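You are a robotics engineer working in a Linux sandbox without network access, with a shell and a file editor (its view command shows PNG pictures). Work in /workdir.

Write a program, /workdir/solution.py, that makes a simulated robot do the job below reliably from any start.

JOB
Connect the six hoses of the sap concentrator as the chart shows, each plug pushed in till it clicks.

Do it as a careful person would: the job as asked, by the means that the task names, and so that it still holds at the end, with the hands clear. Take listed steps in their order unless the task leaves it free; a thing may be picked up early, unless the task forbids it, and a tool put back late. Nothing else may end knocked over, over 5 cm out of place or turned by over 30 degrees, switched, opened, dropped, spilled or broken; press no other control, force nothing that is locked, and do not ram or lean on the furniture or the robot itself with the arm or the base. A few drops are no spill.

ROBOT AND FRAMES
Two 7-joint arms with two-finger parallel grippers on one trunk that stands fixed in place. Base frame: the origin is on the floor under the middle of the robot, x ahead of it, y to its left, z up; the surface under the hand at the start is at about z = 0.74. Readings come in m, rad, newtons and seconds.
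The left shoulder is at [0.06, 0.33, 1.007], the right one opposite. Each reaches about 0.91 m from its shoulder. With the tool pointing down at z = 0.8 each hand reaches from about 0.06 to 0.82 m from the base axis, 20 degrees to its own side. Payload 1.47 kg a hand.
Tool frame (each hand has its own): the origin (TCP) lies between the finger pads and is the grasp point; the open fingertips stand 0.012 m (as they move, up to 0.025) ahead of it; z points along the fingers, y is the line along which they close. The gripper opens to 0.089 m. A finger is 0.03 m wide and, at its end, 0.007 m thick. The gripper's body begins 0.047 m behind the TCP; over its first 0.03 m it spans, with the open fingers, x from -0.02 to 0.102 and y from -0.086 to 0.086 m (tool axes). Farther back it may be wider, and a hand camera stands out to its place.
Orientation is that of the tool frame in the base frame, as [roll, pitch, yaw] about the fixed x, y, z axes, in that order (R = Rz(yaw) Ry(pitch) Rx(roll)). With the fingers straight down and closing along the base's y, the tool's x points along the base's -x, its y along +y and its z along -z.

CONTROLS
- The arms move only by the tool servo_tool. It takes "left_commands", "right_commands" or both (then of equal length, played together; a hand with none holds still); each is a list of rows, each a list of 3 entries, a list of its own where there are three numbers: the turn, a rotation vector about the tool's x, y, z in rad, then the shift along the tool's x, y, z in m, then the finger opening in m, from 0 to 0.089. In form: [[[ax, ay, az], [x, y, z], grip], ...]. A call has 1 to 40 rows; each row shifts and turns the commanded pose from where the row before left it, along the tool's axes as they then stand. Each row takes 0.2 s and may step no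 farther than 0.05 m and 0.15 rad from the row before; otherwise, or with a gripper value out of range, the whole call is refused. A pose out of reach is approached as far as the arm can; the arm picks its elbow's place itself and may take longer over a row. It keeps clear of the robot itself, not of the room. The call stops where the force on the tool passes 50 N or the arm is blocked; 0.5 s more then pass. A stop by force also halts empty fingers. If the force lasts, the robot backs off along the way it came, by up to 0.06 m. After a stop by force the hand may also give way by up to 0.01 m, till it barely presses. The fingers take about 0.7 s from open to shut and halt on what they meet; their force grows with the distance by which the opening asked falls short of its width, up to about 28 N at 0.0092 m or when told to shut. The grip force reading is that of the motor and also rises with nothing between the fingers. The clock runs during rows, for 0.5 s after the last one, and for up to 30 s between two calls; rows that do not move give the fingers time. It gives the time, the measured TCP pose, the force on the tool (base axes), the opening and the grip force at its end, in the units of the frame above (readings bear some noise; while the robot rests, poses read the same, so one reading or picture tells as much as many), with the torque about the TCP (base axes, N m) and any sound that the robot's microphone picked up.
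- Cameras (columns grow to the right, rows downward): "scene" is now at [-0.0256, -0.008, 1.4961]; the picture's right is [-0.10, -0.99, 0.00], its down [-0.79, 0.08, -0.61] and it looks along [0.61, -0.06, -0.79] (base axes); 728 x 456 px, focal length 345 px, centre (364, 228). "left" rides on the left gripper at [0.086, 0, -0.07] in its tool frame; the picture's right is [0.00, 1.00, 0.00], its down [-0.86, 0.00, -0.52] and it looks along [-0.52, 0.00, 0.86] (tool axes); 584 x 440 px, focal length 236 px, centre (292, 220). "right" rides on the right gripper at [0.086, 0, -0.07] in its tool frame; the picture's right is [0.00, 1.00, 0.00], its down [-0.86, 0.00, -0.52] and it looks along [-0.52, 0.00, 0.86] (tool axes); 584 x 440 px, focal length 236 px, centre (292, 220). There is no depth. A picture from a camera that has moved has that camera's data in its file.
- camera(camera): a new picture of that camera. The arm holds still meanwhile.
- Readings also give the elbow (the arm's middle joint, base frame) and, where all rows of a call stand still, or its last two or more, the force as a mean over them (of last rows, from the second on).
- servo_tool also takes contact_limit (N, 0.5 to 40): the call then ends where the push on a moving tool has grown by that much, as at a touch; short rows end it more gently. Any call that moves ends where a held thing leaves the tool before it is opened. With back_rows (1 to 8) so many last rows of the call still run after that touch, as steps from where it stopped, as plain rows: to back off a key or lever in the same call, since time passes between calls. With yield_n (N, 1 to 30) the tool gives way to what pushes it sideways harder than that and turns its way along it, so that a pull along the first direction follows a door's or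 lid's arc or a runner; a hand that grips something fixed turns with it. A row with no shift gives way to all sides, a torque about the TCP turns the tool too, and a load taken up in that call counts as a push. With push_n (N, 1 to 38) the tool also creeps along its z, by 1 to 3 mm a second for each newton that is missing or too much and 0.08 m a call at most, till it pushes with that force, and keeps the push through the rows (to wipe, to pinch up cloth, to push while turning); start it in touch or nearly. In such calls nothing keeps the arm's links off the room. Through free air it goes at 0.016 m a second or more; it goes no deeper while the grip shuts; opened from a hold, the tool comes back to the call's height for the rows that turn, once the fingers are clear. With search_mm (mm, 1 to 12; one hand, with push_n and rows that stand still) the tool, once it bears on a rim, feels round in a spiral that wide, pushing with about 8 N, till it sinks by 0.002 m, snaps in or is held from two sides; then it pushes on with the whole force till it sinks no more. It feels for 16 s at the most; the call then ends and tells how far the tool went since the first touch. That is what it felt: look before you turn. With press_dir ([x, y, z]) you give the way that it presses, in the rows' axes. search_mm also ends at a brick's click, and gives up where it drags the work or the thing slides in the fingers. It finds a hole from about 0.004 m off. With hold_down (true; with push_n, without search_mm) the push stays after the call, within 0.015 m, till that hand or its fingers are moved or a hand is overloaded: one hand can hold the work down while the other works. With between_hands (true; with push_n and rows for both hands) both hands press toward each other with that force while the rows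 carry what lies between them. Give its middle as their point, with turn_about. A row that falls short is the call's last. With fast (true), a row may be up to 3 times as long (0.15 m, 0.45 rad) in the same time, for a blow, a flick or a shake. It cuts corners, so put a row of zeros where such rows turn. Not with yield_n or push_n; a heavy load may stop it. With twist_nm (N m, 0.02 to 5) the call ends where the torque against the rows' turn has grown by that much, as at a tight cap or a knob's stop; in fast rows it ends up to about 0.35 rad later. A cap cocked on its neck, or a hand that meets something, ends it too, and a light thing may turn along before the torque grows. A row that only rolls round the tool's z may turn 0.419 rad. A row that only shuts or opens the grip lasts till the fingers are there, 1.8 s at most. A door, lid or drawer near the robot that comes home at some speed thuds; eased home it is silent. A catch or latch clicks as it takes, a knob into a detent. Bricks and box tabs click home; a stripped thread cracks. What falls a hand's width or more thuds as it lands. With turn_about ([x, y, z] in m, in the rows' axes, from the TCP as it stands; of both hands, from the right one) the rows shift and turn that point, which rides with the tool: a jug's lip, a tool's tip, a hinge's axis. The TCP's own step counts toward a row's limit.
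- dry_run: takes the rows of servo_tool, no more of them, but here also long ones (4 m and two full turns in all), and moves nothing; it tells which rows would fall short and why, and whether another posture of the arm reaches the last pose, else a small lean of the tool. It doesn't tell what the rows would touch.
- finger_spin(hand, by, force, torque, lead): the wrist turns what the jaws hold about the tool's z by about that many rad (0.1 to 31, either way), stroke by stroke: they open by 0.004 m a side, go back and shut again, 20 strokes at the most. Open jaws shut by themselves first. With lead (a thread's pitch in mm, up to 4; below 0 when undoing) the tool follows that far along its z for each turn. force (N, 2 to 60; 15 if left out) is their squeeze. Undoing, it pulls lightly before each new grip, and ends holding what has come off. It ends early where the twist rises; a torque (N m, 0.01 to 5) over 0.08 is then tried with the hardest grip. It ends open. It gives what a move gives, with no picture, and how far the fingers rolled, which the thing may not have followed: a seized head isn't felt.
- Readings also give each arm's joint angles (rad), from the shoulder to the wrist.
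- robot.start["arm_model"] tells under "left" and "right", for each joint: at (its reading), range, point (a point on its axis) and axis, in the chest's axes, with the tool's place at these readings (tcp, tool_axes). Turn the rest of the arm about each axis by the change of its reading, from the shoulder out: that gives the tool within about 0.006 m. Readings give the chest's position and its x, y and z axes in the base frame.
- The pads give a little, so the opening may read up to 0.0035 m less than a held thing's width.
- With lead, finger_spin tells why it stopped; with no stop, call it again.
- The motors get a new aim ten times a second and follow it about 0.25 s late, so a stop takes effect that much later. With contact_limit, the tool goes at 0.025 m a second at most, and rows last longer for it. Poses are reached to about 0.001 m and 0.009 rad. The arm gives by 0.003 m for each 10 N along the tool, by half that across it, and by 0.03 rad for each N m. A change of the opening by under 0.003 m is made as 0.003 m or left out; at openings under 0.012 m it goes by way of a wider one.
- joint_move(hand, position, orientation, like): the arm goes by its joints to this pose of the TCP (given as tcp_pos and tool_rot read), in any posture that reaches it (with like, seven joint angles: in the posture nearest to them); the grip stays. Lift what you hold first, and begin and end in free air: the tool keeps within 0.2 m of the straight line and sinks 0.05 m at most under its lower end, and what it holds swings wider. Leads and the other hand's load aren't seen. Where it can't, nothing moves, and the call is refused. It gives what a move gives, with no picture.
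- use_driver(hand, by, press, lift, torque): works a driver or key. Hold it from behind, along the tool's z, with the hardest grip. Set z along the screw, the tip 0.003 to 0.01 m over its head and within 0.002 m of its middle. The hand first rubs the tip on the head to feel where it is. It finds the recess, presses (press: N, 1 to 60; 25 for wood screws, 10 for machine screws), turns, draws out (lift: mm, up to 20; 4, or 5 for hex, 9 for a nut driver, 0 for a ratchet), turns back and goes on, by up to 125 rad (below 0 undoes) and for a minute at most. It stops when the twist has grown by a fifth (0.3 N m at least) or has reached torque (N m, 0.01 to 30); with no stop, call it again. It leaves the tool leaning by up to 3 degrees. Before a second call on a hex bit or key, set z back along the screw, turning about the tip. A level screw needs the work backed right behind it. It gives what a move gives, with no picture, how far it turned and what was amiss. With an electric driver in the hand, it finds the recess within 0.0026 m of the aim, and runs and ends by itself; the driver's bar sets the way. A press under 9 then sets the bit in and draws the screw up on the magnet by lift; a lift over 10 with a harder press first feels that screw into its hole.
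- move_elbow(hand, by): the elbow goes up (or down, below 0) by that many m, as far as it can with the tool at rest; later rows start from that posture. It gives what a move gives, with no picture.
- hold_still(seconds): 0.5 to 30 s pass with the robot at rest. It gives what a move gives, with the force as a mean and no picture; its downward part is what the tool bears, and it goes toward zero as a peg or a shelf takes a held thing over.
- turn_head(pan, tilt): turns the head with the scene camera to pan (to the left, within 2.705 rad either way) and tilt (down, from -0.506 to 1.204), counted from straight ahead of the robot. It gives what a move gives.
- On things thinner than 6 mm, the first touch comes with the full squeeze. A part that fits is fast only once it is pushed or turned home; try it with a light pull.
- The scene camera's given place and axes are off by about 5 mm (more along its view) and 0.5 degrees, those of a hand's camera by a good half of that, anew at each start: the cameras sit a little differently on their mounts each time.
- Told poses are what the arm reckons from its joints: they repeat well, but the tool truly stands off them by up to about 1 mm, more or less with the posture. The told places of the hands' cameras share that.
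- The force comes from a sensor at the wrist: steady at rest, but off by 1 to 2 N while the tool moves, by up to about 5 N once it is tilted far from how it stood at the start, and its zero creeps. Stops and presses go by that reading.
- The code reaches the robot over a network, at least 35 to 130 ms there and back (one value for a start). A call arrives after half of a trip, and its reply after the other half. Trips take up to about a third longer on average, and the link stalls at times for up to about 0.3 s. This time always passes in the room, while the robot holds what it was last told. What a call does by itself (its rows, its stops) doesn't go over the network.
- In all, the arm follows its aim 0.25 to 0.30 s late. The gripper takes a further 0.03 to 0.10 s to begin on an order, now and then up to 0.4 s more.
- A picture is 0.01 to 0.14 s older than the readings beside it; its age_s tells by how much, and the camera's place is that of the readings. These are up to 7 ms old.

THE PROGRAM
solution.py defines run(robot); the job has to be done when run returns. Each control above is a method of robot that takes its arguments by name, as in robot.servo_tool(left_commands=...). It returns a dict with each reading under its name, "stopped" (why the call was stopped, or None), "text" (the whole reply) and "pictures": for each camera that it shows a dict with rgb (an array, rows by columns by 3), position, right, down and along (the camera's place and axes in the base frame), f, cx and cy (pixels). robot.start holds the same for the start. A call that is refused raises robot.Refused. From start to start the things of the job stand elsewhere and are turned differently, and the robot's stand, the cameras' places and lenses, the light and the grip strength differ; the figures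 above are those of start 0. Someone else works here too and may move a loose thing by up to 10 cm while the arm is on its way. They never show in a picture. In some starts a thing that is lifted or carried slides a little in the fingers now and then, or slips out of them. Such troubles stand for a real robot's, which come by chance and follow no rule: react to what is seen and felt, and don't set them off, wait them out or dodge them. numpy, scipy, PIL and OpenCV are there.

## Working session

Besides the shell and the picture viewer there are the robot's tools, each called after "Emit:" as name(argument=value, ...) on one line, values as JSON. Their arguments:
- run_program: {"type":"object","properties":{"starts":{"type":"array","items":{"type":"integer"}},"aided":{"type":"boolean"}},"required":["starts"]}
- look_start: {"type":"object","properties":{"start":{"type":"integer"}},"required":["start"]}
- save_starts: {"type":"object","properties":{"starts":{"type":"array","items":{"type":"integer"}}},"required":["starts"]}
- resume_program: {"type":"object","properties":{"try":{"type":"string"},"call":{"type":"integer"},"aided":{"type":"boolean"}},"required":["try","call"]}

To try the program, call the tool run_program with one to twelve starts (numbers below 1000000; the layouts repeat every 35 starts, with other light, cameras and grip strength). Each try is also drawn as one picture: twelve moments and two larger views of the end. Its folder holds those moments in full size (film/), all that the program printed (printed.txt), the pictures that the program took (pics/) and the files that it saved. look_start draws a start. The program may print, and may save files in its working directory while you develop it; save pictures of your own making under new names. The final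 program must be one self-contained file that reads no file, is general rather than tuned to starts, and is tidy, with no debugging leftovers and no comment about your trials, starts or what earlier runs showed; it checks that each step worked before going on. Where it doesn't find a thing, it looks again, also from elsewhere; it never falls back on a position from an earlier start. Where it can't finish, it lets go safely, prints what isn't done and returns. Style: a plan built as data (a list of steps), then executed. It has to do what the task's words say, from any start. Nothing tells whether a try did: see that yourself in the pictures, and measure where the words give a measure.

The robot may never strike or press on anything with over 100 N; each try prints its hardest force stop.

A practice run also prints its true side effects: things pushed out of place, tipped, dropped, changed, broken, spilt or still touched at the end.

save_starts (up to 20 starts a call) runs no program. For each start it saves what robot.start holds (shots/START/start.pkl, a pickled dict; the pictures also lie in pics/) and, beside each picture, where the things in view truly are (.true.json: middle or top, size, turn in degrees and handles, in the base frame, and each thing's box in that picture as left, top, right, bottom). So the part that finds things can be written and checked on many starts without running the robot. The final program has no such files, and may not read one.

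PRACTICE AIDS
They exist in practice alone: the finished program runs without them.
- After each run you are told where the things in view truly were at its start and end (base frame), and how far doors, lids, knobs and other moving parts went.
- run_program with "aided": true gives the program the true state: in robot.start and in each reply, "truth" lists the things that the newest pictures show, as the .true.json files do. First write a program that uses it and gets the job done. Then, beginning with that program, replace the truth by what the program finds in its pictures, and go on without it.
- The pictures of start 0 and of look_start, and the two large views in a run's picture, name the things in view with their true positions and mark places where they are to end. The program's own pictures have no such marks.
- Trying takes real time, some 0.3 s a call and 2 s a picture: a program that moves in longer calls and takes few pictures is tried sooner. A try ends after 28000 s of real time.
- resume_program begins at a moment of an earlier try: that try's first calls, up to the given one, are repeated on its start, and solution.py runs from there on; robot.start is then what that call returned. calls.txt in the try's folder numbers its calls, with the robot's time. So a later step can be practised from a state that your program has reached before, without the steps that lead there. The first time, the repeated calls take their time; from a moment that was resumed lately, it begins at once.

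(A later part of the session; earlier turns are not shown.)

Emit:
run_program(starts=[6,7,8,11,12], aided=true)

```text
start 6: the program ran to its end; ended at 621 s after 399 calls; force stops 0; side effects: sap green hose a is still touched; picture: runs/022_start6/film.png
truly, at the start (base frame, m): green hose middle [0.445, 0.481, 0.749]; green hose plug middle [0.362, 0.651, 0.747], turned -155.0 degrees; green hose plug middle [0.533, 0.315, 0.747], turned 25.0 degrees; red hose middle [0.516, 0.004, 0.744]; red hose plug middle [0.505, 0.192, 0.747], turned 5.0 degrees; red hose plug middle [0.528, -0.184, 0.747], turned 5.0 degrees; black hose middle [0.31, 0.332, 0.744]; black hose plug middle [0.266, 0.515, 0.747], turned 15.0 degrees; black hose plug middle [0.354, 0.148, 0.747], turned 15.0 degrees; blue hose middle [0.438, -0.208, 0.744]; blue hose plug middle [0.37, -0.032, 0.747], turned 23.0 degrees; blue hose plug middle [0.506, -0.383, 0.747], turned 23.0 degrees; orange hose middle [0.506, 0.272, 0.744]; orange hose plug middle [0.453, 0.453, 0.747], turned 23.0 degrees; orange hose plug middle [0.561, 0.092, 0.747], turned 25.0 degrees; yellow hose middle [0.566, -0.182, 0.744]
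truly, at the end (base frame, m): green hose middle [0.408, 0.164, 0.759]; green hose plug middle [0.533, 0.274, 0.797], turned 101.0 degrees; green hose plug middle [0.378, -0.008, 0.747], turned 4.0 degrees; red hose middle [0.491, -0.001, 0.744]; red hose plug middle [0.437, 0.18, 0.747], turned 16.0 degrees; red hose plug middle [0.528, -0.184, 0.747], turned 4.0 degrees; black hose middle [0.31, 0.332, 0.744]; black hose plug middle [0.355, 0.148, 0.747], turned 14.0 degrees; blue hose middle [0.437, -0.208, 0.744]; blue hose plug middle [0.369, -0.032, 0.747], turned 20.0 degrees; blue hose plug middle [0.506, -0.383, 0.747], turned 21.0 degrees; orange hose middle [0.459, 0.263, 0.744]; orange hose plug middle [0.453, 0.451, 0.747], turned 3.0 degrees; orange hose plug middle [0.471, 0.075, 0.747], turned 8.0 degrees; yellow hose middle [0.566, -0.182, 0.744]; yellow hose plug middle [0.56, 0.006, 0.747], turned 6.0 degrees
seated 0 moves 2 wall 1015

start 7: the program ran to its end; ended at 608 s after 380 calls; force stops 2, the hardest at 60 N; side effects: sap green hose a is still touched; picture: runs/022_start7/film.png
truly, at the start (base frame, m): green hose middle [0.469, 0.048, 0.745]; green hose plug middle [0.404, 0.225, 0.747], turned 27.0 degrees; green hose plug middle [0.543, -0.124, 0.748], turned -46.0 degrees; red hose middle [0.519, -0.236, 0.746]; red hose plug middle [0.537, -0.05, 0.748], turned 82.0 degrees; red hose plug middle [0.502, -0.424, 0.747], turned -96.0 degrees; black hose middle [0.375, 0.134, 0.744]; black hose plug middle [0.335, 0.318, 0.747], turned 14.0 degrees; black hose plug middle [0.416, -0.05, 0.747], turned 13.0 degrees; blue hose middle [0.406, -0.337, 0.744]; blue hose plug middle [0.406, -0.149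, 0.747], turned 2.0 degrees; blue hose plug middle [0.406, -0.526, 0.747], turned 1.0 degrees; orange hose middle [0.511, 0.136, 0.745]; orange hose plug middle [0.56, 0.318, 0.747], turned -12.0 degrees; orange hose plug middle [0.461, -0.045, 0.747], turned -106.0 degrees; yellow hose middle [0.519, -0.401, 0.744]
truly, at the end (base frame, m): green hose middle [0.434, 0.191, 0.761]; green hose plug middle [0.553, 0.301, 0.796], turned -75.0 degrees; green hose plug middle [0.411, 0.018, 0.747], turned -178.0 degrees; red hose middle [0.518, -0.235, 0.746]; red hose plug middle [0.534, -0.047, 0.747], turned -6.0 degrees; red hose plug middle [0.502, -0.423, 0.747], turned -96.0 degrees; black hose middle [0.375, 0.134, 0.744]; black hose plug middle [0.335, 0.318, 0.747], turned 12.0 degrees; black hose plug middle [0.416, -0.05, 0.747], turned 12.0 degrees; blue hose middle [0.406, -0.337, 0.744]; blue hose plug middle [0.406, -0.149, 0.747], turned 2.0 degrees; blue hose plug middle [0.406, -0.526, 0.747], turned 1.0 degrees; orange hose middle [0.522, 0.136, 0.746]; orange hose plug middle [0.567, 0.32, 0.747], turned 169.0 degrees; orange hose plug middle [0.47, -0.045, 0.747], turned -19.0 degrees; yellow hose middle [0.519, -0.401, 0.744]
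seated 0 moves 1 wall 905

start 8: the program ran to its end; ended at 646 s after 402 calls; force stops 4, the hardest at 67 N; side effects: sap green hose a is still touched; picture: runs/022_start8/film.png
truly, at the start (base frame, m): green hose middle [0.5, 0.042, 0.747]; green hose plug middle [0.475, 0.229, 0.747], turned 2.0 degrees; green hose plug middle [0.515, -0.146, 0.747], turned 0.0 degrees; red hose middle [0.438, -0.481, 0.746]; red hose plug middle [0.413, -0.295, 0.747], turned -115.0 degrees; red hose plug middle [0.464, -0.668, 0.747], turned 7.0 degrees; black hose middle [0.53, 0.16, 0.744]; black hose plug middle [0.516, 0.348, 0.747], turned 6.0 degrees; black hose plug middle [0.544, -0.028, 0.747], turned 10.0 degrees; blue hose middle [0.327, -0.285, 0.744]; blue hose plug middle [0.336, -0.097, 0.747], turned -1.0 degrees; blue hose plug middle [0.318, -0.474, 0.747], turned -2.0 degrees; orange hose middle [0.501, 0.054, 0.747]; orange hose plug middle [0.519, 0.233, 0.748], turned -7.0 degrees; orange hose plug middle [0.456, -0.125, 0.747], turned -21.0 degrees; yellow hose middle [0.39, -0.482, 0.744]
truly, at the end (base frame, m): green hose middle [0.436, 0.188, 0.765]; green hose plug middle [0.619, 0.188, 0.796], turned 178.0 degrees; green hose plug middle [0.291, 0.176, 0.668], turned -165.0 degrees; red hose middle [0.438, -0.481, 0.746]; red hose plug middle [0.413, -0.295, 0.747], turned -115.0 degrees; red hose plug middle [0.464, -0.668, 0.747], turned 7.0 degrees; black hose middle [0.53, 0.16, 0.744]; black hose plug middle [0.516, 0.348, 0.747], turned 5.0 degrees; black hose plug middle [0.544, -0.028, 0.747], turned 4.0 degrees; blue hose middle [0.327, -0.285, 0.744]; blue hose plug middle [0.336, -0.097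, 0.747], turned -1.0 degrees; blue hose plug middle [0.318, -0.474, 0.747], turned -2.0 degrees; orange hose middle [0.503, 0.052, 0.747]; orange hose plug middle [0.519, 0.235, 0.748], turned -13.0 degrees; orange hose plug middle [0.454, -0.129, 0.747], turned -15.0 degrees; yellow hose middle [0.39, -0.482, 0.744]
seated 0 moves 1 wall 999

start 11: the program ran to its end; ended at 597 s after 397 calls; force stops 1, the hardest at 51 N; side effects: sap green hose a is still touched; picture: runs/022_start11/film.png
truly, at the start (base frame, m): green hose middle [0.471, 0.2, 0.744]; green hose plug middle [0.45, 0.388, 0.747], turned 7.0 degrees; green hose plug middle [0.491, 0.013, 0.747], turned 7.0 degrees; red hose middle [0.431, -0.245, 0.744]; red hose plug middle [0.497, -0.069, 0.747], turned -19.0 degrees; red hose plug middle [0.365, -0.422, 0.747], turned -19.0 degrees; black hose middle [0.362, 0.117, 0.744]; black hose plug middle [0.342, 0.304, 0.747], turned 7.0 degrees; black hose plug middle [0.383, -0.071, 0.747], turned 7.0 degrees; blue hose middle [0.341, -0.43, 0.744]; blue hose plug middle [0.371, -0.244, 0.747], turned -7.0 degrees; blue hose plug middle [0.312, -0.616, 0.747], turned -8.0 degrees; orange hose middle [0.403, 0.068, 0.744]; orange hose plug middle [0.385, 0.256, 0.747], turned 8.0 degrees; orange hose plug middle [0.421, -0.12, 0.747], turned 8.0 degrees; yellow hose middle [0.474, -0.346, 0.744]
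truly, at the end (base frame, m): green hose middle [0.411, 0.186, 0.762]; green hose plug middle [0.555, 0.265, 0.795], turned 155.0 degrees; green hose plug middle [0.343, 0.025, 0.748], turned 178.0 degrees; red hose middle [0.431, -0.245, 0.744]; red hose plug middle [0.497, -0.069, 0.747], turned -20.0 degrees; red hose plug middle [0.364, -0.422, 0.747], turned -22.0 degrees; black hose middle [0.356, 0.116, 0.744]; black hose plug middle [0.342, 0.304, 0.747], turned 3.0 degrees; black hose plug middle [0.383, -0.071, 0.747], turned 7.0 degrees; blue hose middle [0.341, -0.43, 0.744]; blue hose plug middle [0.371, -0.244, 0.747], turned -7.0 degrees; blue hose plug middle [0.312, -0.616, 0.747], turned -8.0 degrees; orange hose middle [0.403, 0.068, 0.744]; orange hose plug middle [0.385, 0.256, 0.747], turned 6.0 degrees; orange hose plug middle [0.421, -0.12, 0.747], turned 6.0 degrees; yellow hose middle [0.411, -0.344, 0.744]
seated 0 moves 2 wall 970

start 12: the program ran to its end; ended at 635 s after 403 calls; force stops 0; side effects: sap orange hose b is still touched; picture: runs/022_start12/film.png
truly, at the start (base frame, m): green hose middle [0.301, 0.049, 0.744]; green hose plug middle [0.335, 0.233, 0.747], turned -5.0 degrees; green hose plug middle [0.267, -0.135, 0.747], turned -5.0 degrees; red hose middle [0.439, -0.296, 0.746]; red hose plug middle [0.401, -0.114, 0.747], turned 7.0 degrees; red hose plug middle [0.513, -0.469, 0.747], turned 3.0 degrees; black hose middle [0.285, 0.124, 0.747]; black hose plug middle [0.285, 0.312, 0.747], turned -1.0 degrees; black hose plug middle [0.321, -0.059, 0.747], turned -70.0 degrees; blue hose middle [0.303, -0.318, 0.744]; blue hose plug middle [0.319, -0.13, 0.747], turned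 -3.0 degrees; blue hose plug middle [0.289, -0.506, 0.747], turned -3.0 degrees; orange hose middle [0.471, 0.189, 0.744]; orange hose plug middle [0.506, 0.374, 0.747], turned -8.0 degrees; orange hose plug middle [0.436, 0.004, 0.747], turned -8.0 degrees; yellow hose middle [0.433, -0.405, 0.744]
truly, at the end (base frame, m): green hose middle [0.301, 0.049, 0.744]; green hose plug middle [0.335, 0.233, 0.747], turned -5.0 degrees; green hose plug middle [0.267, -0.135, 0.747], turned -5.0 degrees; red hose middle [0.439, -0.296, 0.746]; red hose plug middle [0.401, -0.114, 0.747], turned 7.0 degrees; red hose plug middle [0.513, -0.469, 0.747], turned 3.0 degrees; black hose middle [0.285, 0.124, 0.747]; black hose plug middle [0.285, 0.312, 0.747], turned -1.0 degrees; black hose plug middle [0.321, -0.059, 0.747], turned -70.0 degrees; blue hose middle [0.303, -0.318, 0.744]; blue hose plug middle [0.319, -0.13, 0.747], turned -3.0 degrees; blue hose plug middle [0.289, -0.506, 0.747], turned -3.0 degrees; orange hose middle [0.377, -0.074, 0.761]; orange hose plug middle [0.337, 0.1, 0.747], turned 2.0 degrees; orange hose plug middle [0.5, -0.169, 0.796], turned -76.0 degrees; yellow hose middle [0.433, -0.405, 0.744]
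seated 0 moves 2 wall 921
```

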